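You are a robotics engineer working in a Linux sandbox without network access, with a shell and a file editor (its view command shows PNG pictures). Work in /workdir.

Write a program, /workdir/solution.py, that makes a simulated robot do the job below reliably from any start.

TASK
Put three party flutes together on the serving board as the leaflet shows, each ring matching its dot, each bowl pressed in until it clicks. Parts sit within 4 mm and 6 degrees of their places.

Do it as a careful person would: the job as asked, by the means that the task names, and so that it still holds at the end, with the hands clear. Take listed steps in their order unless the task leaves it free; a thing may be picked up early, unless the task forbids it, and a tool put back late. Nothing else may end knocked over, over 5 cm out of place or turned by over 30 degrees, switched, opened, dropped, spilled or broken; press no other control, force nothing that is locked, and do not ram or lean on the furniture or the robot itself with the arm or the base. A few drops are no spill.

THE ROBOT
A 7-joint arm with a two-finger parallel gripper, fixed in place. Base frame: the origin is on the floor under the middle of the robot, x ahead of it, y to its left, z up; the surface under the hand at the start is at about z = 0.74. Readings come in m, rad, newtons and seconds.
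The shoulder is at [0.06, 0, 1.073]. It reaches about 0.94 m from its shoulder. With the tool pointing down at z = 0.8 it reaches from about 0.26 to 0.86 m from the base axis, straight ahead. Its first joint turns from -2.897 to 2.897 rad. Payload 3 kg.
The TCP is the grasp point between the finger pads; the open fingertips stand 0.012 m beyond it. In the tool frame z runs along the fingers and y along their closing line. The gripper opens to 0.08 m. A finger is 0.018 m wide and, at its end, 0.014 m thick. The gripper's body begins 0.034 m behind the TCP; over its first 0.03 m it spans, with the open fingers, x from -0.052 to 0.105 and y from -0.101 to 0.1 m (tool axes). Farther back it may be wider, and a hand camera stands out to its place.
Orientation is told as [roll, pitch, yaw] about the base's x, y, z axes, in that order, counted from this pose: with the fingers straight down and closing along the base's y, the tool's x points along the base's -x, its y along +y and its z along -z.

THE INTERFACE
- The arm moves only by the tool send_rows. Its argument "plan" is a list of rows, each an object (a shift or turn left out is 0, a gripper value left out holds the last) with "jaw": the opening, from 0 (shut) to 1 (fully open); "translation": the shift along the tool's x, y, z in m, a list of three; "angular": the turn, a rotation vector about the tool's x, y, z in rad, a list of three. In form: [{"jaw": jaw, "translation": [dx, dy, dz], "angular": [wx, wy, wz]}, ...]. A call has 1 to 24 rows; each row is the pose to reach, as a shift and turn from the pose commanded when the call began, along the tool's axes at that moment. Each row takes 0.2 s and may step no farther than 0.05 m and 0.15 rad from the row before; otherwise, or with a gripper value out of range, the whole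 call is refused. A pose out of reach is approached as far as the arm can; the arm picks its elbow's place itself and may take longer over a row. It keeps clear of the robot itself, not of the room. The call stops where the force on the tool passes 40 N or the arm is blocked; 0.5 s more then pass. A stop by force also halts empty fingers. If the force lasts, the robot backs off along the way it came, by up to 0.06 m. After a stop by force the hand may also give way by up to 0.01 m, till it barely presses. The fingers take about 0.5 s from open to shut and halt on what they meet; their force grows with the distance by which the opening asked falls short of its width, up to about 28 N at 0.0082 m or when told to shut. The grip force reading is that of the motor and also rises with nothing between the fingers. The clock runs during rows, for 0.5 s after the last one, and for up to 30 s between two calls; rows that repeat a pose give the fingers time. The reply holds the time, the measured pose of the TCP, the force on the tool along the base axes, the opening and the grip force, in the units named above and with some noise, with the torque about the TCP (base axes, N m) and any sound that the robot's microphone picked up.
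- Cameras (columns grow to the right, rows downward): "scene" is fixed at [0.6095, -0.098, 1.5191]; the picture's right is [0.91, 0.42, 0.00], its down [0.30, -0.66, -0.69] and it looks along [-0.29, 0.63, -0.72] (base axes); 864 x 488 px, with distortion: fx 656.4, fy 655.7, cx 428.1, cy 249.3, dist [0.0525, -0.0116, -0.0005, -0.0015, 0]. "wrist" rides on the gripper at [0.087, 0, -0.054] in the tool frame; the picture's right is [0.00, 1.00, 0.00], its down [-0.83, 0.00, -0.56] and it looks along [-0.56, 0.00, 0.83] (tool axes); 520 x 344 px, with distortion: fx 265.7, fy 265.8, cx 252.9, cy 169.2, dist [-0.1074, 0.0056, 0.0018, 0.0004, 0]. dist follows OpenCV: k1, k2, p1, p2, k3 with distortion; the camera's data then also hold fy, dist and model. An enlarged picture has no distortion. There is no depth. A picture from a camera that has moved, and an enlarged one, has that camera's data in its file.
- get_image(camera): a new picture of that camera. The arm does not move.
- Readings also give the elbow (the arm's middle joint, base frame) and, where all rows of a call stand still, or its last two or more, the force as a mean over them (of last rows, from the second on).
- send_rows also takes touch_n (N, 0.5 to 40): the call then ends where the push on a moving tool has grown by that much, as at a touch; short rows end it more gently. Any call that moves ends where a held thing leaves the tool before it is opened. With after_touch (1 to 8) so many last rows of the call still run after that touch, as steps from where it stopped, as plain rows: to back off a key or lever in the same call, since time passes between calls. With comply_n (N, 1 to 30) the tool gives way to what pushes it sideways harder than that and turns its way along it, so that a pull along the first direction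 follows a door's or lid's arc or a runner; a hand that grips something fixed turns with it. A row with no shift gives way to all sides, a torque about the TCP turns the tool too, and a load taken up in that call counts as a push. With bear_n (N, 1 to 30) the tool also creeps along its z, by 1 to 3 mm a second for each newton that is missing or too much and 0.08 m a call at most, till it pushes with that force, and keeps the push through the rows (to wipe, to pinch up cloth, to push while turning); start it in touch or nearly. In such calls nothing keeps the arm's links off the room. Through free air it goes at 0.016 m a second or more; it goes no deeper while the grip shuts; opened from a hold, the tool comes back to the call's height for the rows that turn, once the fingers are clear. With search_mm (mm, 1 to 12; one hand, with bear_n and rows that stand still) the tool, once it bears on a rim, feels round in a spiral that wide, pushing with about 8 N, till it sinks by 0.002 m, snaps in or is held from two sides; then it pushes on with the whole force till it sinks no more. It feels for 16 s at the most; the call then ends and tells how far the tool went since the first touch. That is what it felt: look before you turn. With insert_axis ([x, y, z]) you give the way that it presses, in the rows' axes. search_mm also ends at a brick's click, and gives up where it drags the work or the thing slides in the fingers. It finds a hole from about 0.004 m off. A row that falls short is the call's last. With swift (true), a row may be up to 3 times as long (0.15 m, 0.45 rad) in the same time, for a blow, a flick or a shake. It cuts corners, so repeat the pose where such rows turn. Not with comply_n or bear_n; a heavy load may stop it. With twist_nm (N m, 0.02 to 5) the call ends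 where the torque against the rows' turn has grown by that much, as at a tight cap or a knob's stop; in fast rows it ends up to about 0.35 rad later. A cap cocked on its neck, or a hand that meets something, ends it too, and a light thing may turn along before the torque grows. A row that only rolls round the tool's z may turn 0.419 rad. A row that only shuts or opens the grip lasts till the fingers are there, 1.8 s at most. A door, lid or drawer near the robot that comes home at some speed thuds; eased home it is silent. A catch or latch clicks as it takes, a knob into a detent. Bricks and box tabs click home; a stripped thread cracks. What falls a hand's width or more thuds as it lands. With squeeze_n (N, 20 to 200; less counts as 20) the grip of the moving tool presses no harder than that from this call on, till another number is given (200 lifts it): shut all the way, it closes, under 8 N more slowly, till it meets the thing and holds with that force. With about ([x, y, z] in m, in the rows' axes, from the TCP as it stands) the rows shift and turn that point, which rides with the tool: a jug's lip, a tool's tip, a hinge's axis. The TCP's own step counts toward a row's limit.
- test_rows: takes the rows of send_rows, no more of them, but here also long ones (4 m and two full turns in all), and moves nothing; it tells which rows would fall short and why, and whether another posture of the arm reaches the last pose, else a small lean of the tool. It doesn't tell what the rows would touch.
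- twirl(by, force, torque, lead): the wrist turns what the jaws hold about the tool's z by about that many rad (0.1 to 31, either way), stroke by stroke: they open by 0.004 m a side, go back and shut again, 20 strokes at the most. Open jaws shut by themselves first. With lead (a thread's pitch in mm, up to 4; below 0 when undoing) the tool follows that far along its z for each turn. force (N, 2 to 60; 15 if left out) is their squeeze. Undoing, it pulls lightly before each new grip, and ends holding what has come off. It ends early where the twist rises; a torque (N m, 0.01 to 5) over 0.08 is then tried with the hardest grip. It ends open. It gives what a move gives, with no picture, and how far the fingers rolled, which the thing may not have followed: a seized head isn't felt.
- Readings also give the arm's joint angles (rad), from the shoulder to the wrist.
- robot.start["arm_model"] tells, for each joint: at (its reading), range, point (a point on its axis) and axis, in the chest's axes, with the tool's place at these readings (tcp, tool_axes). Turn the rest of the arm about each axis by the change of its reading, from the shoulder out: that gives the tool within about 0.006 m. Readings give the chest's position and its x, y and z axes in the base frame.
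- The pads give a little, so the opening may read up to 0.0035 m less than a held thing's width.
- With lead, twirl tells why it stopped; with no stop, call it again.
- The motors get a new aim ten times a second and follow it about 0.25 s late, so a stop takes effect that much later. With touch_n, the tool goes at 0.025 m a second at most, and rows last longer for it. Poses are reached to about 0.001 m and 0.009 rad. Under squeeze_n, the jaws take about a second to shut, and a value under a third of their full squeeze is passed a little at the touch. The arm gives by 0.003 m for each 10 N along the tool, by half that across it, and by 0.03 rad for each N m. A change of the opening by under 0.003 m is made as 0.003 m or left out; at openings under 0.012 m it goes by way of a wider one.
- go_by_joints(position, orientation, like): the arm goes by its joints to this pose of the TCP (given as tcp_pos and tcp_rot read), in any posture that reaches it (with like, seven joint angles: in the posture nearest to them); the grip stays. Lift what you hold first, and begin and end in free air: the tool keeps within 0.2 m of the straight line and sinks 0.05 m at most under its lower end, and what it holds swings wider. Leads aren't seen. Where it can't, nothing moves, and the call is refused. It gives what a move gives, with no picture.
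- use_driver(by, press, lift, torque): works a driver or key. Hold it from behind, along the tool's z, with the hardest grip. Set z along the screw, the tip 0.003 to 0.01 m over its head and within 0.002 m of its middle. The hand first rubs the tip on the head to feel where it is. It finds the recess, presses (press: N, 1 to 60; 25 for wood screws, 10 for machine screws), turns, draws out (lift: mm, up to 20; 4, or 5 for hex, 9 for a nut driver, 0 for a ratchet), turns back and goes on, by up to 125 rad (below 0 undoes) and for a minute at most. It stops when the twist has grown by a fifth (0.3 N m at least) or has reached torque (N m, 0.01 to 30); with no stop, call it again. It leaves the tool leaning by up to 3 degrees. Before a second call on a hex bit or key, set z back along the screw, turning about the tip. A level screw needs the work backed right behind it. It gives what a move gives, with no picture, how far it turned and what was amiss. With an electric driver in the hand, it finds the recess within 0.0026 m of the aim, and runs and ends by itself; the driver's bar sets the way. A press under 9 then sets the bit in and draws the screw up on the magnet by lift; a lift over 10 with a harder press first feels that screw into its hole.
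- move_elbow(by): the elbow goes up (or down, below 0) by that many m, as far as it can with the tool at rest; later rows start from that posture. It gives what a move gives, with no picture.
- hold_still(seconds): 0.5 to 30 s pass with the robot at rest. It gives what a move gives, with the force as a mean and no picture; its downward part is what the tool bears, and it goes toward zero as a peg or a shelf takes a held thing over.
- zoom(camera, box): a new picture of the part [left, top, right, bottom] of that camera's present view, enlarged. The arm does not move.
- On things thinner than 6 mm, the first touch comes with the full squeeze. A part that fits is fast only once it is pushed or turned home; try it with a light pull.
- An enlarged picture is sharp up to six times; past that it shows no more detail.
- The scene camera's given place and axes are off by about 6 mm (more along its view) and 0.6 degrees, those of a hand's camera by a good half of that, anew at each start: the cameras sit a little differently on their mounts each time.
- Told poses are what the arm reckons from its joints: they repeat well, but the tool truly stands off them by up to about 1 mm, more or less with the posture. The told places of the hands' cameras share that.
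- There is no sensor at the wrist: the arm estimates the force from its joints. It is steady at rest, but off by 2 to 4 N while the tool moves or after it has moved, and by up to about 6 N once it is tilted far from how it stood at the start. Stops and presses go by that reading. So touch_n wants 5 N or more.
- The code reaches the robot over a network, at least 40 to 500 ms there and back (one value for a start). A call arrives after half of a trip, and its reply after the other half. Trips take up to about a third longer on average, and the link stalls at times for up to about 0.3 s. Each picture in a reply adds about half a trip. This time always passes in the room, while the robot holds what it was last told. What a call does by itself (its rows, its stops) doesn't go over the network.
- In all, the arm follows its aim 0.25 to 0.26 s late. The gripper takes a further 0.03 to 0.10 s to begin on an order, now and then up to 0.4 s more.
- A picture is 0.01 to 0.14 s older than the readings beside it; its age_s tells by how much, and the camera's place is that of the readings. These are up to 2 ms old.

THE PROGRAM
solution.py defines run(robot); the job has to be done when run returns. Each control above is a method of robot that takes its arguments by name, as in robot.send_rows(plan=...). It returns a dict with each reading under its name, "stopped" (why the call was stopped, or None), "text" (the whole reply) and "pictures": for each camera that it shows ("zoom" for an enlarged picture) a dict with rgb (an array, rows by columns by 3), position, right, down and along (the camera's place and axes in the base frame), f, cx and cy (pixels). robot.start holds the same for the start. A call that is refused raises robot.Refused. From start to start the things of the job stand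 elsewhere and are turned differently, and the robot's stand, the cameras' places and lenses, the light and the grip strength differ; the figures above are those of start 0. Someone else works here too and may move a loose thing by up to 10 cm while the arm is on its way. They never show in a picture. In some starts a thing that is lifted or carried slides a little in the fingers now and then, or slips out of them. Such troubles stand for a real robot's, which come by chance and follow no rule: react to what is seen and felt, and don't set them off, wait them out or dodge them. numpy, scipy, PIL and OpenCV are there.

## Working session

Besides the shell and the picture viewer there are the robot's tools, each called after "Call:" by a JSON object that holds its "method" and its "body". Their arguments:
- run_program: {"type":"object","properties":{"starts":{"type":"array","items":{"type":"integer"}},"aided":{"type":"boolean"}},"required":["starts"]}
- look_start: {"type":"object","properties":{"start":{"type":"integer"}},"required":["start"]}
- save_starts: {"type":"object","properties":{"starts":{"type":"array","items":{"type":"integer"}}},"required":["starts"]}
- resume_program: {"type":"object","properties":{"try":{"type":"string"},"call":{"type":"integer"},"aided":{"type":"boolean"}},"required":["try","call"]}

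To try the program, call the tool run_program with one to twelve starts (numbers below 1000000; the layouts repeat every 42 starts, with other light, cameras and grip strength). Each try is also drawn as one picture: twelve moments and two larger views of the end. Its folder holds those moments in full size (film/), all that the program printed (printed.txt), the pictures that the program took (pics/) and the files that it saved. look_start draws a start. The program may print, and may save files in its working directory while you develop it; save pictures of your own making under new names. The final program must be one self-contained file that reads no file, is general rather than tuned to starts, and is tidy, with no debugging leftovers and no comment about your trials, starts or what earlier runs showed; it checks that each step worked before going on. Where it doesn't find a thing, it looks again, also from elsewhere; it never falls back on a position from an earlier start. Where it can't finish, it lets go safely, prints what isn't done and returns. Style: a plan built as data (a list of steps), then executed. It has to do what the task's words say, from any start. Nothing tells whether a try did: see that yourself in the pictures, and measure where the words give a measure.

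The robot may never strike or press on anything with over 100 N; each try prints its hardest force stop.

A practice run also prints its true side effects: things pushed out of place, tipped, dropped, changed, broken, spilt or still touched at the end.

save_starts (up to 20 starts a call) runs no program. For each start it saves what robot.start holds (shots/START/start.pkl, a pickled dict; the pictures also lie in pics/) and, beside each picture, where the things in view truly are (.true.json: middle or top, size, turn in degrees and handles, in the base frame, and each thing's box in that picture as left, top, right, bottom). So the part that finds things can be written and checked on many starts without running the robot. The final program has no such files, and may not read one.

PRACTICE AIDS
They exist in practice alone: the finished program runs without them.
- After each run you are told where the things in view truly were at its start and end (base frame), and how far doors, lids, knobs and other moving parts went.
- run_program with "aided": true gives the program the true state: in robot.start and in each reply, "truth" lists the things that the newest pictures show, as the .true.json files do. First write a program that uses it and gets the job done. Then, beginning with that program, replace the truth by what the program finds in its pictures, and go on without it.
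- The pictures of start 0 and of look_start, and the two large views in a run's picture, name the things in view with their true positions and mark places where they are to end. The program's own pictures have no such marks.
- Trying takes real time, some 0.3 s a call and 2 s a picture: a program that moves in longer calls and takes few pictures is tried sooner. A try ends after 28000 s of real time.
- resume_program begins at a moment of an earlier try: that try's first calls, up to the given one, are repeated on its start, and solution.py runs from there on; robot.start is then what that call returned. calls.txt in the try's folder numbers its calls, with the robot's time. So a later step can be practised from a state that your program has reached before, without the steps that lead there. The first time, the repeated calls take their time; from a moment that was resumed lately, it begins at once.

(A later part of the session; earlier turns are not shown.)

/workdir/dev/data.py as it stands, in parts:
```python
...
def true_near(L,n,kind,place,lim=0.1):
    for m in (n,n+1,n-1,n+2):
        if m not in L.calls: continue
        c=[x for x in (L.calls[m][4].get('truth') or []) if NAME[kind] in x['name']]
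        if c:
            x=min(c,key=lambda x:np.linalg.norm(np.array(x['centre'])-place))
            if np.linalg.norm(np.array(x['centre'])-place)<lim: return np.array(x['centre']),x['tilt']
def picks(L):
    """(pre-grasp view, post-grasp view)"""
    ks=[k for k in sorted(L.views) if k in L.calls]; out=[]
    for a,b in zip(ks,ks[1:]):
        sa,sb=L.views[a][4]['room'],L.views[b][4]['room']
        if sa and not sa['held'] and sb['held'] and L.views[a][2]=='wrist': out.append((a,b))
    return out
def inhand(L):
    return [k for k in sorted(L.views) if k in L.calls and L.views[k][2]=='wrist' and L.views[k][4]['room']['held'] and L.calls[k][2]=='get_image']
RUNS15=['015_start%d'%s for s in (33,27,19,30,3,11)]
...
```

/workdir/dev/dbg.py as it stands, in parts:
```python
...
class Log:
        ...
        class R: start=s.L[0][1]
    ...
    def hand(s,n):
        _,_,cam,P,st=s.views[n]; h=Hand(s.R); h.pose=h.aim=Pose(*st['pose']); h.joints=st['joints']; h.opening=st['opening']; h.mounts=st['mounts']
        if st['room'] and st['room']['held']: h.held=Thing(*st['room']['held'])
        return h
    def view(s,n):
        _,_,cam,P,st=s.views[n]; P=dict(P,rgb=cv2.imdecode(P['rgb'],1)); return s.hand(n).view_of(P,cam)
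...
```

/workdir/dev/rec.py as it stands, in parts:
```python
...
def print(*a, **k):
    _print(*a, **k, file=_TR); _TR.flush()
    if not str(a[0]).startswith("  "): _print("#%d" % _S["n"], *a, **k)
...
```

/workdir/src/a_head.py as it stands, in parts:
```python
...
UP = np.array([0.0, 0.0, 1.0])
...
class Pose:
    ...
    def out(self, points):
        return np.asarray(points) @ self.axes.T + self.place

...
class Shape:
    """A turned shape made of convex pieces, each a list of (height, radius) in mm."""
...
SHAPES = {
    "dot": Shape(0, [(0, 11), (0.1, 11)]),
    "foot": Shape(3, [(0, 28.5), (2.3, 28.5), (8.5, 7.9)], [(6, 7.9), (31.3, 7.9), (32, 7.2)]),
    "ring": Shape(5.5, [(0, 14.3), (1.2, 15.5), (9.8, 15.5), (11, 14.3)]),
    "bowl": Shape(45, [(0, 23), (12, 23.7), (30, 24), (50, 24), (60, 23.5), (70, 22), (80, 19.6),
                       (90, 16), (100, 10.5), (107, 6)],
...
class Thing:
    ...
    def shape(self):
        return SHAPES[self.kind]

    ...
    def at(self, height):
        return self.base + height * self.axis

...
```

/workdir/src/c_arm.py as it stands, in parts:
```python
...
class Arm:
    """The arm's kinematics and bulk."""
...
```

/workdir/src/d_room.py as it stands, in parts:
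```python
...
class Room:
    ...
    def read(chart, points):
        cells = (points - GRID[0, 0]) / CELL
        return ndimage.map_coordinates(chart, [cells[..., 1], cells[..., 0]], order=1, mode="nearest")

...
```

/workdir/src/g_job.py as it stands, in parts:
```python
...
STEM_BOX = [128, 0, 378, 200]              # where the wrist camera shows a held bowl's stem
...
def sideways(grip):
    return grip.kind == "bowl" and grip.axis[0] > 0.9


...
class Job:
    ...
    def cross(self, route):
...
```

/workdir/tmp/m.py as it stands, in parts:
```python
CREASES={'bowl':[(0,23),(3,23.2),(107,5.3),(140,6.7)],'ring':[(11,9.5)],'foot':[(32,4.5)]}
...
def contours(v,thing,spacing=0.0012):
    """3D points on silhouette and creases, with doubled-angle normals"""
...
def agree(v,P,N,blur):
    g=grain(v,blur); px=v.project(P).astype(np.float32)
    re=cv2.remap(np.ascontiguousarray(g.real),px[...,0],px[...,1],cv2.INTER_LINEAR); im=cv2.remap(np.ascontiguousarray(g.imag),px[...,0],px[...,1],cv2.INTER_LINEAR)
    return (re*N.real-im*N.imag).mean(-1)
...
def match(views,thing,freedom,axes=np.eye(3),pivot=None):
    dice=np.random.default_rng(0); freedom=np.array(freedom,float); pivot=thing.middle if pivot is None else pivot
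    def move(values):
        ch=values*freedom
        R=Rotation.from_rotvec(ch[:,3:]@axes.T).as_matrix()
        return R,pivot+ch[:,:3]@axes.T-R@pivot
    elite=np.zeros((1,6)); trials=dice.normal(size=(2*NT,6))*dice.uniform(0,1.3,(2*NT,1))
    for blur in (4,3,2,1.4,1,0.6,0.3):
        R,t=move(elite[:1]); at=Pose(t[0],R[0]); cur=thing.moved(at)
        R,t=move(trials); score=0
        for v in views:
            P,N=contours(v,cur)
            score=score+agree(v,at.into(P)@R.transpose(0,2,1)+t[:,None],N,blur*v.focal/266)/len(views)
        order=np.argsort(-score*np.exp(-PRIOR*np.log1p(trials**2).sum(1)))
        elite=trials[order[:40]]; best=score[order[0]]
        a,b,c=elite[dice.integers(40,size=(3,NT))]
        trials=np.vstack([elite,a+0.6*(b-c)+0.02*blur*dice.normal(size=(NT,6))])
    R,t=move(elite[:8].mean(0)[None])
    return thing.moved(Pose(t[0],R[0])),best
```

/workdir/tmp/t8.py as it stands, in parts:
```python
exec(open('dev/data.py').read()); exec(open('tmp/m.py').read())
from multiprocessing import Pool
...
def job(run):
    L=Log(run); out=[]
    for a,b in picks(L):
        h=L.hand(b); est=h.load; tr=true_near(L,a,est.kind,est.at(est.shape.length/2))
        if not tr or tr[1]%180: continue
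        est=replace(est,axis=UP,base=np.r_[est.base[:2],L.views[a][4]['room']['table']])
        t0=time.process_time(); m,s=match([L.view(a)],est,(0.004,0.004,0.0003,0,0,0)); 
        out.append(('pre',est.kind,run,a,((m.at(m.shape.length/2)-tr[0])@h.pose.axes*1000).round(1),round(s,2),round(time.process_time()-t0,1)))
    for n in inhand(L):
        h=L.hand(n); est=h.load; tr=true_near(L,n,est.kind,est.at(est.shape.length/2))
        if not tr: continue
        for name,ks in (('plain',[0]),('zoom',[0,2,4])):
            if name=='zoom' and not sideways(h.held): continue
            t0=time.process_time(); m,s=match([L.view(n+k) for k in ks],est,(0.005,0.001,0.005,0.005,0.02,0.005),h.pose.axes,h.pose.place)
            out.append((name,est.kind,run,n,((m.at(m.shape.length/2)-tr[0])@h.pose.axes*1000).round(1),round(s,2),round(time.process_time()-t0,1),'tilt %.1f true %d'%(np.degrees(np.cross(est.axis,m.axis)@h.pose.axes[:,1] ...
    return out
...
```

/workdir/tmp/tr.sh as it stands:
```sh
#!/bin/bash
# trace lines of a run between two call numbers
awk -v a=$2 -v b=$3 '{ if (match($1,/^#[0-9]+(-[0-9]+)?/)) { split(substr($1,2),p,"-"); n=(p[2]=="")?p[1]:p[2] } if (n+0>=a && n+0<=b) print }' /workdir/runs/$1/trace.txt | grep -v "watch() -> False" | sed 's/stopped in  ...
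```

```bash
cd /workdir && sed -i 's/Pool(6)/Pool(2)/' tmp/t8.py && sed -i "s/        if not tr: continue/        if not tr or L.views[n][4]['room']['held'] is None: continue\n        if sideways(h.held) and L.calls[n+1][3].get('box')!=STEM_BOX: continue/" tmp/t8.py && sed -i 's/            score=score+agree/            if len(P): score=score+agree/' tmp/m.py && time OMP_NUM_THREADS=1 python3 tmp/t8.py bowl
```

```text
('plain', 'bowl') 34 mean [-0.89  0.13  0.44] std [2.07 0.49 3.98] max [10.   1.3 16.4] score [1.4  2.31 3.04] t 0.2882352941176471
    015_start33 218 [-0.3  0.5  1.5] 2.11 0.3 tilt -1.4 true 0
    015_start33 268 [-0.   0.5  2. ] 2.11 0.3 tilt -1.5 true 0
    015_start33 315 [-0.1  0.5 -0.7] 2.14 0.3 tilt -0.3 true 0
    015_start33 396 [ 0.6  0.2 -0.7] 2.05 0.3 tilt -0.1 true 0
    015_start27 254 [-0.6  0.2 -1.2] 2.54 0.3 tilt -0.2 true 0
    015_start27 265 [ 0.2  0.2 -1.9] 2.65 0.3 tilt 0.1 true 180
    015_start27 320 [-0.2  0.6 -0.8] 2.58 0.3 tilt -0.4 true 0
    015_start27 331 [-0.3  0.1 -2.4] 2.69 0.3 tilt -0.3 true 180
    015_start27 385 [ 0.3 -0.1 -0.6] 2.51 0.3 tilt -0.4 true 0
    015_start27 396 [-1.   0.2 -1.1] 2.74 0.3 tilt -0.7 true 180
    015_start27 451 [-0.2  0.5 -0.9] 2.68 0.3 tilt -0.2 true 0
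    015_start27 496 [-0.6  0.3 -0.5] 2.4 0.3 tilt -0.6 true 0
    015_start27 540 [-0.6 -0.7 -0.3] 2.17 0.3 tilt -0.9 true 0
    015_start19 270 [-1.  -0.3 -0.9] 2.25 0.3 tilt 0.4 true 0
    015_start19 290 [-1.5 -0.3  0.4] 2.13 0.3 tilt 0.5 true 180
    015_start19 434 [-1.2 -0.6  0.8] 1.99 0.3 tilt -1.3 true 0
    015_start30 276 [-4.1  1.3  7.8] 1.8 0.3 tilt -0.1 true 0
    015_start30 289 [-2.1  0.9  2.2] 2.93 0.3 tilt -0.7 true 0
    015_start30 344 [-0.7 -0.1  0.6] 2.66 0.2 tilt -0.4 true 0
    015_start30 357 [-3.1 -0.4  3.1] 1.62 0.3 tilt -0.4 true 180
    015_start30 406 [-1.7 -0.7  0.4] 2.78 0.2 tilt -0.4 true 0
    015_start30 453 [-1.1 -0.1  0.3] 2.39 0.3 tilt -0.3 true 0
    015_start30 512 [-1.1 -0.3  0.9] 2.29 0.2 tilt -0.1 true 1
    015_start30 569 [-3.6 -0.1  2.2] 2.27 0.2 tilt -0.3 true 1
    015_start30 580 [-10.    0.6  16.4] 1.4 0.3 tilt -0.4 true 173
    015_start30 627 [-2.  -0.6  0.6] 2.33 0.2 tilt -0.5 true 0
    015_start30 958 [  1.7  -0.5 -12.8] 2.64 0.2 tilt -1.3 true 14
    015_start3 279 [ 0.5  0.5 -0.1] 2.47 0.3 tilt -0.2 true 0
    015_start3 326 [-0.5  0.2  0.7] 2.03 0.3 tilt -1.8 true 0
    015_start11 268 [-0.4  0.1  1.9] 3.04 0.3 tilt -1.6 true 0
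    015_start11 307 [ 2.3  1.2 -0.6] 2.37 0.4 tilt -0.2 true 179
    015_start11 314 [ 1.7  0.4 -0.4] 2.28 0.4 tilt -0.1 true 180
    015_start11 342 [-0.3  0.2  0.7] 2.1 0.3 tilt -1.0 true 0
    015_start11 381 [ 0.6 -0.  -1.8] 2.24 0.3 tilt 0.1 true 0
('plain', 'foot') 36 mean [-1.1   0.23  0.66] std [0.9  0.44 0.96] max [3.2 1.4 2.3] score [3.94 5.1  6.36] t 0.10000000000000002
('plain', 'ring') 37 mean [-1.64  0.26  1.35] std [0.76 0.48 0.86] max [3.9 1.4 3.8] score [2.65 4.04 5.76] t 0.10000000000000002
('pre', 'bowl') 20 mean [ 1.62 -0.24 -0.77] std [7.15 0.66 2.68] max [32.7  1.6 10.8] score [2.08  2.655 3.16 ] t 0.41500000000000004
    015_start33 203 [-0.2 -1.5  1.7] 2.34 0.5
    015_start33 250 [-0.1 -1.   1.3] 2.79 0.4
    015_start33 298 [-0.3 -0.9  1. ] 2.36 0.5
    015_start27 226 [ 0.7 -0.2 -3. ] 2.88 0.5
    015_start27 354 [ 0.7  0.1 -3.1] 3.14 0.4
    015_start27 480 [ 0.6 -0.  -2. ] 2.66 0.4
    015_start27 525 [ 0.7 -0.5 -1.5] 2.57 0.4
    015_start19 246 [-0.2 -0.9 -2. ] 2.98 0.4
    015_start30 259 [-0.2  0.1  0.4] 2.88 0.5
    015_start30 316 [-0.2 -0.6 -0.7] 2.98 0.4
    015_start30 379 [-0.2 -0.8  0.2] 2.83 0.4
    015_start30 434 [-0.2 -0.7  0.9] 2.65 0.4
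    015_start30 609 [-0.1 -0.2 -0.6] 3.16 0.4
    015_start30 942 [ 32.7   1.6 -10.8] 2.08 0.2
    015_start3 260 [ 0.4  0.3 -0.4] 2.58 0.4
    015_start3 310 [0.4 0.4 0.2] 3.01 0.4
    015_start11 251 [-0.8  0.   0.6] 2.63 0.5
    015_start11 302 [0.4 0.4 0.9] 2.65 0.4
    015_start11 327 [-0.8 -0.4  0.6] 2.45 0.4
    015_start11 366 [-1.  -0.1  0.8] 2.42 0.4
('pre', 'foot') 18 mean [-0.19  0.06  0.1 ] std [0.56 0.53 0.57] max [1.  0.9 1. ] score [4.21  5.265 5.97 ] t 0.1277777777777778
('pre', 'ring') 19 mean [ 0.01  0.18 -0.41] std [0.4  0.65 0.56] max [0.8 1.6 1.3] score [3.66 4.32 5.04] t 0.10000000000000002
('zoom', 'bowl') 32 mean [-1.39  0.11  0.03] std [1.67 0.52 2.98] max [ 5.4  1.4 11.2] score [1.63  2.305 2.81 ] t 0.5437500000000001
    015_start33 218 [-0.5  0.5  2. ] 2.12 0.6 tilt -1.7 true 0
    015_start33 268 [0.1 0.4 1.1] 2.19 0.6 tilt -1.0 true 0
    015_start33 315 [-0.   0.3 -1.5] 2.21 0.6 tilt -0.7 true 0
    015_start33 396 [ 0.5  0.1 -0.1] 2.32 0.6 tilt -1.1 true 0
    015_start27 254 [-0.5  0.1 -2.4] 2.6 0.6 tilt -0.4 true 0
    015_start27 265 [-0.9  0.1 -1.2] 2.29 0.6 tilt -0.6 true 180
    015_start27 320 [-0.   0.7 -1.4] 2.43 0.6 tilt -0.2 true 0
    015_start27 331 [-1.3  0.1 -1.7] 2.32 0.6 tilt -0.7 true 180
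    015_start27 385 [ 0.2 -0.1 -0.6] 2.42 0.5 tilt -0.5 true 0
    015_start27 396 [-1.   0.3 -1.3] 2.38 0.6 tilt -0.8 true 180
    015_start27 451 [-0.2  0.6 -1. ] 2.54 0.6 tilt -0.1 true 0
    015_start27 496 [-0.7  0.2 -0.2] 2.39 0.6 tilt -0.7 true 0
    015_start27 540 [-0.2 -0.8 -1.5] 2.38 0.6 tilt -0.3 true 0
    015_start19 270 [-0.8 -0.4 -1.1] 2.25 0.6 tilt -0.9 true 0
    015_start19 290 [-3.4  0.2  2. ] 1.84 0.6 tilt -0.4 true 180
    015_start19 434 [-0.9 -0.7 -1.2] 2.19 0.5 tilt -1.2 true 0
    015_start30 276 [-4.2  1.4  5.5] 1.82 0.5 tilt 0.2 true 0
    015_start30 289 [-5.4  1.3  5.7] 1.8 0.6 tilt -1.7 true 0
    015_start30 344 [-3.2  0.4  2.7] 2.09 0.5 tilt -0.9 true 0
    015_start30 357 [-4.  -0.4  4.9] 1.63 0.6 tilt 0.2 true 180
    015_start30 406 [-3.4 -0.7  2. ] 2.18 0.5 tilt -0.9 true 0
    015_start30 453 [-5.1  0.3  3.9] 1.75 0.5 tilt -1.1 true 0
    015_start30 512 [-1.9 -0.3  0.9] 2.77 0.5 tilt 0.1 true 1
    015_start30 569 [-2.4  0.3  0.4] 2.81 0.4 tilt -0.0 true 1
    015_start30 580 [-2.4  0.7  1. ] 1.93 0.5 tilt -7.6 true 173
    015_start30 627 [-2.7 -0.5  1. ] 2.03 0.5 tilt -0.6 true 0
    015_start30 958 [ -0.1  -0.7 -11.2] 2.68 0.4 tilt -1.6 true 14
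    015_start3 279 [0.2 0.3 0.1] 2.38 0.5 tilt -1.1 true 0
    015_start3 326 [-0.1  0.1 -1. ] 2.2 0.5 tilt -1.0 true 0
    015_start11 268 [-0.3 -0.1 -0.7] 2.75 0.5 tilt -2.9 true 0
    015_start11 342 [-0.1 -0.3 -1.4] 2.32 0.5 tilt -0.5 true 0
    015_start11 381 [ 0.3  0.1 -2.9] 2.65 0.5 tilt -2.0 true 0
real	0m25.591s
user	0m45.046s
sys	0m4.035s
```

```bash
cd /workdir && cat > tmp/t9.py <<'E'
exec(open('dev/data.py').read()); exec(open('tmp/m.py').read())
cv2.setNumThreads(1)
kind=sys.argv[1]; NT=500
if kind=='bowl':
    par=dict(r0=23,hb=3,r12=23.7,r30=24,r50=24,r60=23.5,r70=22,r80=19.6,r90=16,h90=90,hn=106,rs=5.3,h1=130,h2=136,rc=6.7,rp=3.75)
    def setp(p):
        SHAPES['bowl']=Shape(45,[(0,p['r0']),(12,p['r12']),(30,p['r30']),(50,p['r50']),(60,p['r60']),(70,p['r70']),(80,p['r80']),(p['h90'],p['r90']),(p['hn'],p['rs'])],[(104,p['rs']),(p['h1']+1,p['rs'])],[(p['h1'],p['rs']),(p['h2'],p['rc']),(140,p['rc'])],[(138,p['rp']),(150.5,p['rp']),(152,2.3)])
        CREASES['bowl']=[(0,p['r0']),(p['hb'],p['r0']+0.2),(p['hn'],p['rs']),(140,p['rc'])]
elif kind=='ring':
    par=dict(R=15.5,c=1.8,cr=1.8,ri=9.5)
    def setp(p):
        SHAPES['ring']=Shape(5.5,[(0,p['R']-p['cr']),(p['c'],p['R']),(11-p['c'],p['R']),(11,p['R']-p['cr'])]); CREASES['ring']=[(11,p['ri'])]
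else:
    par=dict(R=28.5,R0=28.3,R1=28.3,h=2.3,rt=7.9,ri=4.5)
    def setp(p):
        SHAPES['foot']=Shape(3,[(0,p['R0']),(p['h']/2,p['R']),(p['h'],p['R1']),(8.5,p['rt'])],[(6,p['rt']),(31.3,p['rt']),(32,p['rt']-0.7)]); CREASES['foot']=[(32,p['ri'])]
setp(par)
cases=[]
for run in RUNS15:
    L=Log(run); cnt=0
    for a,b in picks(L):
        h=L.hand(b); est=h.load
        if est.kind!=kind: continue
        tr=true_near(L,a,kind,est.at(est.shape.length/2))
        if not tr or tr[1]%180 or tr[0][2]>0.82 or (kind=='bowl' and not sideways(h.held)) or cnt>=2: continue
        cnt+=1; cases.append(['pre',run,[L.view(a)],replace(est,axis=UP,base=np.r_[tr[0][:2],0.74]),h.pose])
    cnt=0
    for n in inhand(L):
        h=L.hand(n); est=h.load
        if est.kind!=kind: continue
        tr=true_near(L,n,kind,est.at(est.shape.length/2))
        if not tr or tr[1]%180 or cnt>=3: continue
        if kind=='bowl' and not (sideways(h.held) and L.calls[n+1][3].get('box')==STEM_BOX): continue
        cnt+=1; cases.append(['held',run,[L.view(n+k) for k in ([0,2,3,4] if kind=='bowl' else [0])],replace(est,base=tr[0]-est.axis*est.shape.length/2),h.pose])
def total(fits): return np.mean([agree(v,c[0][None],c[1],0.3*v.focal/266)[0] for cs,m in zip(cases,fits) for v in cs[2] for c in [contours(v,m)] if len(c[0])])
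for it in range(4):
    fits=[match(c[2],c[3],(0.001,0.001,0.001,0.004,0.005,0.004),c[4].axes)[0] for c in cases]
    for key in ('pre','held'):
        E=np.array([(m.middle-c[3].middle)@c[4].axes*1000 for c,m in zip(cases,fits) if c[0]==key]); print(key,len(E),E.mean(0).round(2),E.std(0).round(2))
    best=total(fits); print(it,round(best,3),{k:round(x,2) for k,x in par.items()},flush=True)
    for k in par:
        step=(0.6 if k[0]=='h' and k not in('hb','h') else 0.06 if k in('rs','rc','rp') else 0.2)/(1+it/2)
        for sg in (1,-1):
            moved=False
            for _ in range(5):
                q=dict(par); q[k]+=sg*step; setp(q); s=total(fits)
                if s<=best: break
                best,par,moved=s,q,True
            if moved: break
        setp(par)
print({k:round(x,2) for k,x in par.items()})
E
export OMP_NUM_THREADS=1; (timeout 560 python3 tmp/t9.py bowl > tmp/b.txt 2>&1 &) ; timeout 250 python3 tmp/t9.py ring; timeout 250 python3 tmp/t9.py foot; sleep 100; cat tmp/b.txt
```

```text
pre 12 [0.01 0.04 0.17] [0.28 0.59 0.22]
held 18 [0.4  0.18 0.02] [0.44 0.46 0.47]
0 4.162 {'R': 15.5, 'c': 1.8, 'cr': 1.8, 'ri': 9.5}
pre 12 [-0.03  0.05  0.22] [0.26 0.59 0.2 ]
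held 18 [0.24 0.17 0.1 ] [0.38 0.47 0.48]
1 4.169 {'R': 15.5, 'c': 1.6, 'cr': 1.8, 'ri': 9.5}
pre 12 [-0.03  0.05  0.22] [0.26 0.59 0.2 ]
held 18 [0.24 0.17 0.1 ] [0.38 0.47 0.48]
2 4.169 {'R': 15.5, 'c': 1.6, 'cr': 1.8, 'ri': 9.5}
pre 12 [-0.04  0.05  0.23] [0.26 0.6  0.19]
held 18 [0.22 0.18 0.11] [0.41 0.46 0.49]
3 4.17 {'R': 15.5, 'c': 1.6, 'cr': 1.7, 'ri': 9.5}
{'R': 15.5, 'c': 1.6, 'cr': 1.7, 'ri': 9.5}
pre 12 [-0.19  0.22  0.12] [0.24 0.36 0.3 ]
held 18 [-0.48  0.32  0.19] [0.47 0.51 0.77]
0 5.031 {'R': 28.5, 'R0': 28.3, 'R1': 28.3, 'h': 2.3, 'rt': 7.9, 'ri': 4.5}
pre 12 [-0.38  0.17  0.34] [0.26 0.34 0.34]
held 18 [-0.57  0.27  0.33] [0.74 0.5  0.43]
1 5.576 {'R': 28.7, 'R0': 28.1, 'R1': 28.7, 'h': 2.3, 'rt': 7.7, 'ri': 5.3}
pre 12 [-0.33  0.17  0.33] [0.29 0.37 0.32]
held 18 [-0.45  0.26  0.25] [0.74 0.49 0.48]
2 5.733 {'R': 28.57, 'R0': 27.83, 'R1': 28.7, 'h': 2.3, 'rt': 7.83, 'ri': 5.57}
pre 12 [-0.24  0.17  0.25] [0.27 0.36 0.34]
held 18 [-0.26  0.28  0.17] [0.64 0.48 0.5 ]
3 5.772 {'R': 28.37, 'R0': 27.63, 'R1': 28.7, 'h': 2.1, 'rt': 7.83, 'ri': 5.57}
{'R': 28.29, 'R0': 27.23, 'R1': 28.7, 'h': 2.18, 'rt': 7.83, 'ri': 5.49}
pre 11 [-0.01 -0.25  0.2 ] [0.25 0.44 0.35]
held 17 [-0.29  0.27  0.23] [0.57 0.36 0.87]
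0 2.671 {'r0': 23, 'hb': 3, 'r12': 23.7, 'r30': 24, 'r50': 24, 'r60': 23.5, 'r70': 22, 'r80': 19.6, 'r90': 16, 'h90': 90, 'hn': 106, 'rs': 5.3, 'h1': 130, 'h2': 136, 'rc': 6.7, 'rp': 3.75}
pre 11 [ 0.08 -0.32 -0.16] [0.26 0.51 0.44]
held 17 [-0.18  0.3   0.33] [0.36 0.4  0.67]
1 2.894 {'r0': 22.2, 'hb': 2.0, 'r12': 23.7, 'r30': 24, 'r50': 23.8, 'r60': 23.5, 'r70': 22, 'r80': 18.8, 'r90': 15.6, 'h90': 90, 'hn': 106, 'rs': 5.3, 'h1': 130.6, 'h2': 136, 'rc': 6.7, 'rp': 3.75}
pre 11 [ 0.11 -0.32 -0.24] [0.25 0.55 0.45]
held 17 [-0.15  0.28  0.38] [0.36 0.39 0.68]
2 2.921 {'r0': 22.07, 'hb': 1.73, 'r12': 23.57, 'r30': 24.13, 'r50': 23.93, 'r60': 23.5, 'r70': 21.33, 'r80': 18.67, 'r90': 15.6, 'h90': 90, 'hn': 106, 'rs': 5.3, 'h1': 130.6, 'h2': 136.4, 'rc': 6.7, 'rp': 3.71}
pre 11 [ 0.1  -0.26 -0.21] [0.25 0.55 0.43]
held 17 [-0.17  0.29  0.45] [0.36 0.4  0.67]
3 2.927 {'r0': 22.07, 'hb': 1.63, 'r12': 23.77, 'r30': 24.23, 'r50': 23.73, 'r60': 23.5, 'r70': 21.33, 'r80': 18.67, 'r90': 15.6, 'h90': 90, 'hn': 106, 'rs': 5.33, 'h1': 130.6, 'h2': 136.4, 'rc': 6.73, 'rp': 3.71}
{'r0': 22.07, 'hb': 1.55, 'r12': 23.69, 'r30': 24.39, 'r50': 23.73, 'r60': 23.42, 'r70': 21.09, 'r80': 18.75, 'r90': 15.6, 'h90': 90, 'hn': 106, 'rs': 5.33, 'h1': 130.6, 'h2': 136.4, 'rc': 6.73, 'rp': 3.71}
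```

```bash
cd /workdir && cat > tmp/shp.py <<'E'
SHAPES['foot']=Shape(3,[(0,27.5),(2.2,28.5),(8.5,7.8)],[(6,7.8),(31.3,7.8),(32,7.1)])
SHAPES['ring']=Shape(5.5,[(0,13.8),(1.6,15.5),(9.4,15.5),(11,13.8)])
SHAPES['bowl']=Shape(45,[(0,22.2),(12,23.5),(30,24),(50,23.8),(60,23.2),(70,21.4),(80,18.7),(90,15.6),(106,5.3)],[(104,5.3),(131.5,5.3)],[(130.6,5.3),(136.4,6.7),(140,6.7)],[(138,3.7),(150.5,3.7),(152,2.3)])
CREASES={'bowl':[(0,22.2),(3,22.5),(106,5.3),(140,6.7)],'ring':[(11,9.5)],'foot':[(32,5.5)]}
E
cat > tmp/t10.py <<'E'
exec(open('dev/data.py').read()); exec(open('tmp/m.py').read()); exec(open('tmp/shp.py').read())
from multiprocessing import Pool
cv2.setNumThreads(1)
SL=0.006;FZ=0.002;FT=0.01
exec(sys.argv[2] if len(sys.argv)>2 else '')
def job(run):
    L=Log(run); out=[]; rng=np.random.default_rng(1)
    for a,b in picks(L):
        h=L.hand(b); est=h.load; tr=true_near(L,a,est.kind,est.at(est.shape.length/2))
        if not tr or tr[1]%180 or tr[0][2]>0.82: continue
        est=replace(est,axis=UP,base=np.r_[est.base[:2],L.views[a][4]['room']['table']])
        m,s=match([L.view(a)],est,(0.004,0.004,0.0003,0,0,0)); 
        out.append(('pre',est.kind,run,a,((m.at(m.shape.length/2)-tr[0])@h.pose.axes*1000).round(1),round(s,2)))
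    for n in inhand(L):
        h=L.hand(n); est=h.load; tr=true_near(L,n,est.kind,est.at(est.shape.length/2))
        if not tr or tr[1]%180>1: continue
        if est.kind=='bowl' and L.calls[n+1][3].get('box')!=STEM_BOX: continue
        true=replace(est,base=tr[0]-est.axis*est.shape.length/2)
        A=np.column_stack([est.axis,h.pose.axes[:,1],np.cross(est.axis,h.pose.axes[:,1])])
        est=replace(true,base=true.base+A@[rng.uniform(-SL,SL),0,rng.normal()*0.001])
        for name,ks in (('plain',[0]),('zoom',[0,2,4])):
            if name=='zoom' and not sideways(h.held): continue
            m,s=match([L.view(n+k) for k in ks],est,(0.006,0.0007,FZ,0,FT,0.003),A,h.pose.place)
            e=m.shape.length if m.kind=='bowl' else 0
            out.append((name,est.kind,run,n,((m.at(e)-true.at(e))@A*1000).round(1),round(s,2),'tilt %.1f true %d'%(np.degrees(np.cross(est.axis,m.axis)@h.pose.axes[:,1]),tr[1])))
    return out
with Pool(2) as p: R=sum(p.map(job,RUNS15),[])
for key in sorted({r[:2] for r in R}):
    S=[r for r in R if r[:2]==key]; E=np.array([r[4] for r in S])
    print(key,len(S),'mean',E.mean(0).round(2),'std',E.std(0).round(2),'max',np.abs(E).max(0),'score',np.percentile([r[5] for r in S],[0,50,100]))
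    if sys.argv[1] in key:
        for run in RUNS15: print('    ',run,*[r[4] for r in S if r[2]==run])
E
export OMP_NUM_THREADS=1; python3 tmp/t10.py bowl; python3 tmp/t10.py x "CREASES['bowl'].pop(1)" | grep bowl;  python3 tmp/t10.py x "POW=0.9" | grep bowl; python3 tmp/t10.py x "PRIOR=0.05;FT=0.005"
```

```text
('plain', 'bowl') 30 mean [-0.44 -0.03  0.96] std [0.65 0.52 1.22] max [2.1 1.4 3.9] score [2.24 2.59 3.42]
     015_start33 [-0.4  0.4  2.7] [-0.   0.2  2.8] [-0.3  0.5  1.3] [0.6 0.3 0.9]
     015_start27 [-0.8 -0.1  0.4] [ 0.2 -0.1 -1.2] [-0.3  0.5  1.2] [-0.4 -0.2 -1.4] [ 0.1 -0.5  1.8] [ 0.   0.1 -1. ] [-0.3  0.2  0.3] [-0.7  0.1  1.1] [-0.2 -0.8 -0.5]
     015_start19 [ 0.2 -1.1 -0.6] [-1.5 -0.5  0.8] [-0.9 -0.9  1.4]
     015_start30 [-0.2  1.4  1.5] [-2.1  1.   3.3] [ 0.5 -0.   0.5] [-0.9 -0.4  2. ] [-1.5 -0.6  0.7] [-0.9 -0.1  0.6] [-0.7 -0.5  0.7] [-1.6  0.4  0.8] [-1.1 -0.5  0.8]
     015_start3 [0.4 0.1 1.9] [-0.1  0.2  0.2]
     015_start11 [-0.4 -0.   3.9] [-0.2  0.   1.1] [ 0.3 -0.1  0.7]
('plain', 'foot') 36 mean [0.26 0.18 0.53] std [0.65 0.43 0.92] max [1.9 1.3 2.3] score [3.91 5.6  6.62]
('plain', 'ring') 37 mean [-0.18  0.18 -0.01] std [0.74 0.41 0.51] max [1.3 1.2 1.1] score [2.62 4.02 5.74]
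('pre', 'bowl') 19 mean [ 0.11 -0.4  -0.42] std [0.5  0.53 1.21] max [0.9 1.5 3.5] score [2.34 2.84 3.27]
     015_start33 [-0.1 -1.5  1. ] [ 0.2 -1.   0.3] [-0.  -0.9  0.4]
     015_start27 [ 0.7 -0.5 -2.3] [ 0.8  0.  -3.5] [ 0.7 -0.3 -1.8] [ 0.7 -0.5 -2.3]
     015_start19 [-0.1 -1.  -1.4]
     015_start30 [-0.1  0.1  0.1] [-0.2 -0.8 -0.1] [-0.2 -0.8  0.6] [-0.2 -0.7  0.8] [-0.1 -0.2 -0.1]
     015_start3 [ 0.4  0.4 -0.1] [ 0.6  0.3 -0.3]
     015_start11 [-0.6  0.3 -0.2] [0.9 0.4 0.8] [-0.6 -0.4 -0.1] [-0.8 -0.5  0.3]
('pre', 'foot') 18 mean [-0.08  0.07  0.04] std [0.44 0.51 0.55] max [1.1 0.9 0.9] score [5.07 6.05 7.  ]
('pre', 'ring') 19 mean [ 0.03  0.19 -0.44] std [0.39 0.63 0.55] max [0.8 1.4 1.4] score [3.7  4.29 5.01]
('zoom', 'bowl') 30 mean [-0.38 -0.01  0.53] std [0.61 0.5  1.39] max [2.2 1.3 4. ] score [2.26  2.885 3.63 ]
     015_start33 [-0.5  0.5  4. ] [0.2 0.2 1.6] [-0.1  0.4  0.9] [0.5 0.3 1.3]
     015_start27 [-0.5 -0.1 -1.3] [ 0.3 -0.1 -1.1] [-0.   0.5 -0.9] [-0.3 -0.1 -1.5] [ 0.2 -0.5  0.5] [ 0.1  0.2 -1.3] [-0.1  0.2 -0.9] [-0.5  0.1 -0.2] [-0.2 -0.9 -1.1]
     015_start19 [-0.6 -0.8 -0.2] [-0.2 -0.4 -0.7] [-0.7 -0.9 -0.3]
     015_start30 [-0.2  1.3  1.6] [-2.2  0.9  4. ] [-0.6  0.2  1.5] [-0.7 -0.3  1.5] [-1.6 -0.8  1.7] [-0.6  0.   0.5] [-0.8 -0.5  0.7] [-1.4  0.5  0.4] [-1.4 -0.4  1.2]
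     015_start3 [0.2 0.3 1.8] [-0.   0.1 -0. ]
     015_start11 [-0.  -0.1  1.7] [-0.2 -0.   0.7] [ 0.4  0.  -0.3]
('plain', 'bowl') 30 mean [-0.47 -0.04  0.98] std [0.68 0.52 1.31] max [2.2 1.4 4. ] score [2.47  2.845 3.5  ]
('pre', 'bowl') 19 mean [ 0.06 -0.39 -0.07] std [0.48 0.53 1.4 ] max [0.8 1.5 3.4] score [2.42 2.96 3.47]
('zoom', 'bowl') 30 mean [-0.38 -0.    0.46] std [0.61 0.51 1.28] max [2.1 1.4 3.6] score [2.41 3.11 3.75]
('plain', 'bowl') 30 mean [-0.44 -0.03  0.94] std [0.67 0.54 1.25] max [2.3 1.4 4. ] score [0.95 1.09 1.4 ]
('pre', 'bowl') 19 mean [ 0.08 -0.37 -0.42] std [0.53 0.55 1.22] max [0.9 1.6 2.8] score [1.09 1.23 1.39]
('zoom', 'bowl') 30 mean [-0.44 -0.    0.53] std [0.68 0.5  1.24] max [2.2 1.3 4. ] score [0.97 1.18 1.34]
('plain', 'bowl') 30 mean [-0.34 -0.01  0.38] std [0.63 0.48 0.92] max [2.1 1.3 2.5] score [2.02 2.52 3.11]
('plain', 'foot') 36 mean [0.22 0.17 0.55] std [0.62 0.38 0.85] max [1.8 1.2 2.2] score [3.89  5.505 6.65 ]
('plain', 'ring') 37 mean [-0.16  0.13  0.05] std [0.72 0.3  0.5 ] max [1.3 0.7 1.4] score [2.58 3.96 5.71]
('pre', 'bowl') 19 mean [ 0.04 -0.38 -0.43] std [0.57 0.53 1.35] max [0.9 1.5 3.6] score [2.32 2.74 3.25]
('pre', 'foot') 18 mean [-0.08  0.07  0.04] std [0.44 0.52 0.55] max [1.1 0.9 0.9] score [5.06 6.05 7.  ]
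('pre', 'ring') 19 mean [ 0.04  0.19 -0.46] std [0.39 0.64 0.55] max [0.8 1.4 1.4] score [3.7  4.29 5.02]
('zoom', 'bowl') 30 mean [-0.29  0.01  0.14] std [0.56 0.49 0.94] max [2.1 1.4 2.8] score [2.19  2.855 3.58 ]
```

```bash
cd /workdir && tmp/tr.sh 015_start3 200 252 200; sed -n '213,240p' runs/015_start3/calls.txt | cut -c1-260
```

```text
#200-200 t=286 cpu=0.0 sits(view, ('ring', 'teal')) -> True 
#170-200 t=286 cpu=2.1 fit_part(ring, teal) -> None 
#200-200 t=286 cpu=0.7 plan([168], 0.0500) -> Route(joints=False n=11 rise=5 z=[-0.  0. -1.]) 
#200-210 t=302 cpu=1.1 pick([1 ring]) -> True w=0.0295 q=[ 0.16  0.76 -0.43  1.95  0.57  0.55  0.38]
#212-212 t=302 cpu=20.0 plan([48]) -> Route(joints=True n=13 rise=4 z=[ 0.  0. -1.]) 
REFUSED go_by_joints it found no way there; nothing moved
#212-222 t=335 carry([1 ring], 0.0290) RAISED
#200-222 t=335 fit_part(ring, purple) RAISED
put the ring at the purple dot: a posture was refused (it found no way there; nothing moved)
#222-222 t=335 cpu=1.6 plan([48]) -> Route(joints=True n=4 rise=0 z=[ 0. -0. -1.]) 
REFUSED go_by_joints it found no way there; nothing moved
#222-224 t=338 carry([1 ring], 0.0290) RAISED
#222-224 t=338 fit_part(ring, purple) RAISED
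put the ring at the purple dot: a posture was refused (it found no way there; nothing moved)
#224-224 t=338 cpu=1.8 plan([48]) -> Route(joints=True n=4 rise=0 z=[ 0.  0. -1.]) 
REFUSED go_by_joints it found no way there; nothing moved
#224-226 t=342 carry([1 ring], 0.0290) RAISED
#224-226 t=342 fit_part(ring, purple) RAISED
put the ring at the purple dot: a posture was refused (it found no way there; nothing moved)
#226-226 t=342 cpu=4.6 plan([48]) -> Route(joints=True n=4 rise=0 z=[ 0. -0. -1.]) 
REFUSED go_by_joints it found no way there; nothing moved
#226-228 t=348 carry([1 ring], 0.0290) RAISED
#226-228 t=348 fit_part(ring, purple) RAISED
put the ring at the purple dot: a posture was refused (it found no way there; nothing moved)
#228-228 t=348 cpu=6.4 plan([48]) -> Route(joints=True n=8 rise=0 z=[-0.  0. -1.]) 
REFUSED go_by_joints it found no way there; nothing moved
#228-232 t=359 carry([1 ring], 0.0290) RAISED
#228-232 t=359 fit_part(ring, purple) RAISED
put the ring at the purple dot: a posture was refused (it found no way there; nothing moved)
#232-232 t=359 cpu=1.7 plan([48]) -> Route(joints=True n=3 rise=0 z=[ 0.  0. -1.]) 
REFUSED go_by_joints it found no way there; nothing moved
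#232-233 t=359 carry([1 ring], 0.0290) RAISED
#232-233 t=359 fit_part(ring, purple) RAISED
put the ring at the purple dot: a posture was refused (it found no way there; nothing moved)
#233-233 t=359 cpu=1.9 plan([48]) -> Route(joints=True n=4 rise=0 z=[ 0.  0. -1.]) 
REFUSED go_by_joints it found no way there; nothing moved
#233-235 t=364 carry([1 ring], 0.0290) RAISED
#233-235 t=364 fit_part(ring, purple) RAISED
put the ring at the purple dot: a posture was refused (it found no way there; nothing moved)
#235-235 t=364 cpu=3.9 plan([48]) -> Route(joints=True n=5 rise=0 z=[-0.  0. -1.]) 
REFUSED go_by_joints it found no way there; nothing moved
#235-238 t=372 carry([1 ring], 0.0290) RAISED
#235-238 t=372 fit_part(ring, purple) RAISED
put the ring at the purple dot: a posture was refused (it found no way there; nothing moved)
#238-238 t=372 cpu=0.5 plan([1120]) -> Route(joints=False n=13 rise=0 z=[ 0.  0. -1.]) 
#242-243 t=378 cpu=0.1 check_grip() -> None ring/purple@[-0.0009  0.0009  0.0154]^[ 0. -0. -1.]
#238-248 t=383 cpu=0.8 carry([68 ring], 0.0060) -> ring/purple@[0.53   0.26   0.7404]^[0. 0. 1.] q=[ 0.49  0.55  0.01  2.22 -0.04  0.37 -2.73]
#249 stop=row 4: TOUCH heard=None F=[0.0, -0.3, 0.9]
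#248-249 t=385 cpu=0.0 lower(ring/purple@[0.53   0.26   0.7404]^[0. 0. 1.], 0.0030) -> -0.0010 [ 0.  -0.3  0.9]
#238-251 t=388 cpu=0.9 put_aside() -> None 
#251-251 t=388 cpu=0.9 plan([144], 0.0800) -> Route(joints=False n=51 rise=5 z=[ 0.71  0.71 -0.  ]) 
213 324.5 s send_rows
214 325.6 s go_by_joints
215 326.9 s go_by_joints
216 328.1 s go_by_joints
217 329.7 s go_by_joints
218 331.2 s go_by_joints
219 332.5 s go_by_joints
220 333.8 s go_by_joints
221 335.2 s go_by_joints
222 338.2 s go_by_joints
223 341.8 s go_by_joints
224 348.1 s go_by_joints
225 355.9 s go_by_joints
226 357.2 s go_by_joints
227 358.9 s go_by_joints
228 364.1 s go_by_joints
229 369.2 s go_by_joints
230 371.6 s go_by_joints
231 375.7 s send_rows
232 375.9 s get_image
233 377.0 s send_rows
234 378.2 s send_rows
235 378.5 s get_image
236 378.9 s get_image
237 380.4 s send_rows
238 381.3 s send_rows
239 382.2 s send_rows
240 383.1 s send_rows
```

```bash
cd /workdir && cat > tmp/t11.py <<'E'
exec(open('dev/data.py').read())
L=Log('015_start3')
for n in range(210,240):
    if n in L.calls and L.calls[n][2] in('go_by_joints','send_rows'):
        c=L.calls[n]; print(n,c[2][:5],'like',np.round(c[3].get('like',0),2),'got',np.round(c[4]['joint angles'],2),np.round(c[4]['tcp_pos'],3),c[4]['clock'])
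print(Arm(L.R.start).low,Arm(L.R.start).high)
E
python3 tmp/t11.py; grep -c REFUSED runs/01[345]*/trace.txt; grep -c "joints=True" runs/01[345]*/trace.txt
```

```text
210 send_ like 0 got [ 0.16  0.76 -0.43  1.95  0.57  0.55  0.38] [ 0.636 -0.173  0.755] 302.3
213 send_ like 0 got [ 0.29  0.51 -0.6   2.01  0.42  0.74  0.48] [ 0.635 -0.173  0.874] 324.5
214 go_by like [ 0.2   0.59 -0.57  1.9   0.38  0.75  0.38] got [ 0.21  0.6  -0.59  1.9   0.39  0.76  0.37] [ 0.654 -0.218  0.871] 325.6
215 go_by like [ 0.2   0.64 -0.57  1.85  0.15  0.67  0.18] got [ 0.18  0.64 -0.56  1.85  0.13  0.66  0.18] [ 0.678 -0.236  0.874] 326.9
216 go_by like [ 0.21  0.61 -0.58  1.93 -0.1   0.51 -0.04] got [ 0.22  0.62 -0.59  1.93 -0.09  0.51 -0.05] [ 0.673 -0.248  0.879] 328.1
217 go_by like [ 0.46  0.43 -0.77  2.29 -0.56  0.28 -0.03] got [ 0.45  0.43 -0.77  2.3  -0.58  0.28 -0.01] [ 0.602 -0.193  0.88 ] 329.7
218 go_by like [ 0.78  0.33 -0.92  2.44 -0.99  0.29  0.07] got [ 0.75  0.32 -0.89  2.44 -1.    0.3   0.07] [ 0.574 -0.088  0.879] 331.2
219 go_by like [ 0.98  0.24 -0.98  2.53 -1.28  0.31 -0.02] got [ 0.98  0.23 -0.98  2.53 -1.29  0.32 -0.02] [ 0.543 -0.014  0.877] 332.5
220 go_by like [ 0.93  0.24 -0.89  2.51 -1.4   0.24 -0.32] got [ 0.96  0.25 -0.92  2.51 -1.4   0.23 -0.32] [0.546 0.024 0.872] 333.8
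221 go_by like [ 0.86  0.25 -0.8   2.51 -1.43  0.15 -0.72] got [ 0.87  0.25 -0.8   2.51 -1.42  0.14 -0.73] [0.541 0.06  0.864] 335.2
223 go_by like [ 0.84  0.29 -0.78  2.51 -1.42  0.04 -0.8 ] got [ 0.84  0.29 -0.78  2.51 -1.42  0.05 -0.79] [0.532 0.073 0.849] 338.2
225 go_by like [ 0.88  0.3  -0.81  2.6  -1.14 -0.06 -1.32] got [ 0.85  0.29 -0.78  2.6  -1.18 -0.05 -1.3 ] [0.507 0.085 0.838] 341.8
227 go_by like [ 0.86  0.26 -0.74  2.71 -0.75 -0.1  -1.59] got [ 0.86  0.26 -0.75  2.7  -0.83 -0.1  -1.52] [0.486 0.094 0.832] 348.1
229 go_by like [ 0.75  0.28 -0.59  2.63 -0.77 -0.05 -1.53] got [ 0.74  0.28 -0.58  2.63 -0.77 -0.06 -1.54] [0.507 0.113 0.83 ] 355.9
230 go_by like [ 0.64  0.26 -0.52  2.63 -1.04 -0.07 -1.83] got [ 0.69  0.27 -0.57  2.64 -1.01 -0.09 -1.84] [0.49  0.114 0.827] 357.2
231 go_by like [ 0.15  0.22 -0.09  2.64 -1.34 -0.01 -2.12] got [ 0.14  0.22 -0.08  2.64 -1.36 -0.01 -2.09] [0.468 0.111 0.826] 358.9
234 go_by like [ 0.21  0.21 -0.15  2.65 -1.34 -0.04 -2.22] got [ 0.19  0.21 -0.13  2.65 -1.35 -0.03 -2.21] [0.461 0.11  0.826] 364.1
236 go_by like [ 0.18  0.22 -0.1   2.64 -1.28 -0.02 -2.26] got [ 0.17  0.22 -0.09  2.65 -1.25 -0.02 -2.29] [0.468 0.117 0.826] 369.2
237 go_by like [ 0.42  0.17 -0.2   2.81 -0.34 -0.09 -3.41] got [ 0.42  0.17 -0.23  2.8  -0.48 -0.08 -3.29] [0.453 0.118 0.826] 371.6
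239 send_ like 0 got [ 0.48  0.49  0.02  2.24 -0.02  0.4  -2.75] [0.531 0.26  0.785] 375.7
[-2.8623 -1.7279 -2.8623  0.5    -2.8623 -0.576  -3.6477] [2.8623 1.7279 2.8623 3.0369 2.8623 2.4    2.0769]
runs/014_start16/trace.txt:0
runs/014_start2/trace.txt:0
runs/014_start27/trace.txt:0
runs/014_start30/trace.txt:0
runs/014_start33/trace.txt:1
runs/014_start7/trace.txt:0
runs/015_start11/trace.txt:0
runs/015_start19/trace.txt:0
runs/015_start27/trace.txt:0
runs/015_start3/trace.txt:8
runs/015_start30/trace.txt:0
runs/015_start33/trace.txt:0
runs/014_start16/trace.txt:3
runs/014_start2/trace.txt:1
runs/014_start27/trace.txt:2
runs/014_start30/trace.txt:2
runs/014_start33/trace.txt:2
runs/014_start7/trace.txt:3
runs/015_start11/trace.txt:5
runs/015_start19/trace.txt:3
runs/015_start27/trace.txt:4
runs/015_start3/trace.txt:11
runs/015_start30/trace.txt:6
runs/015_start33/trace.txt:0
```

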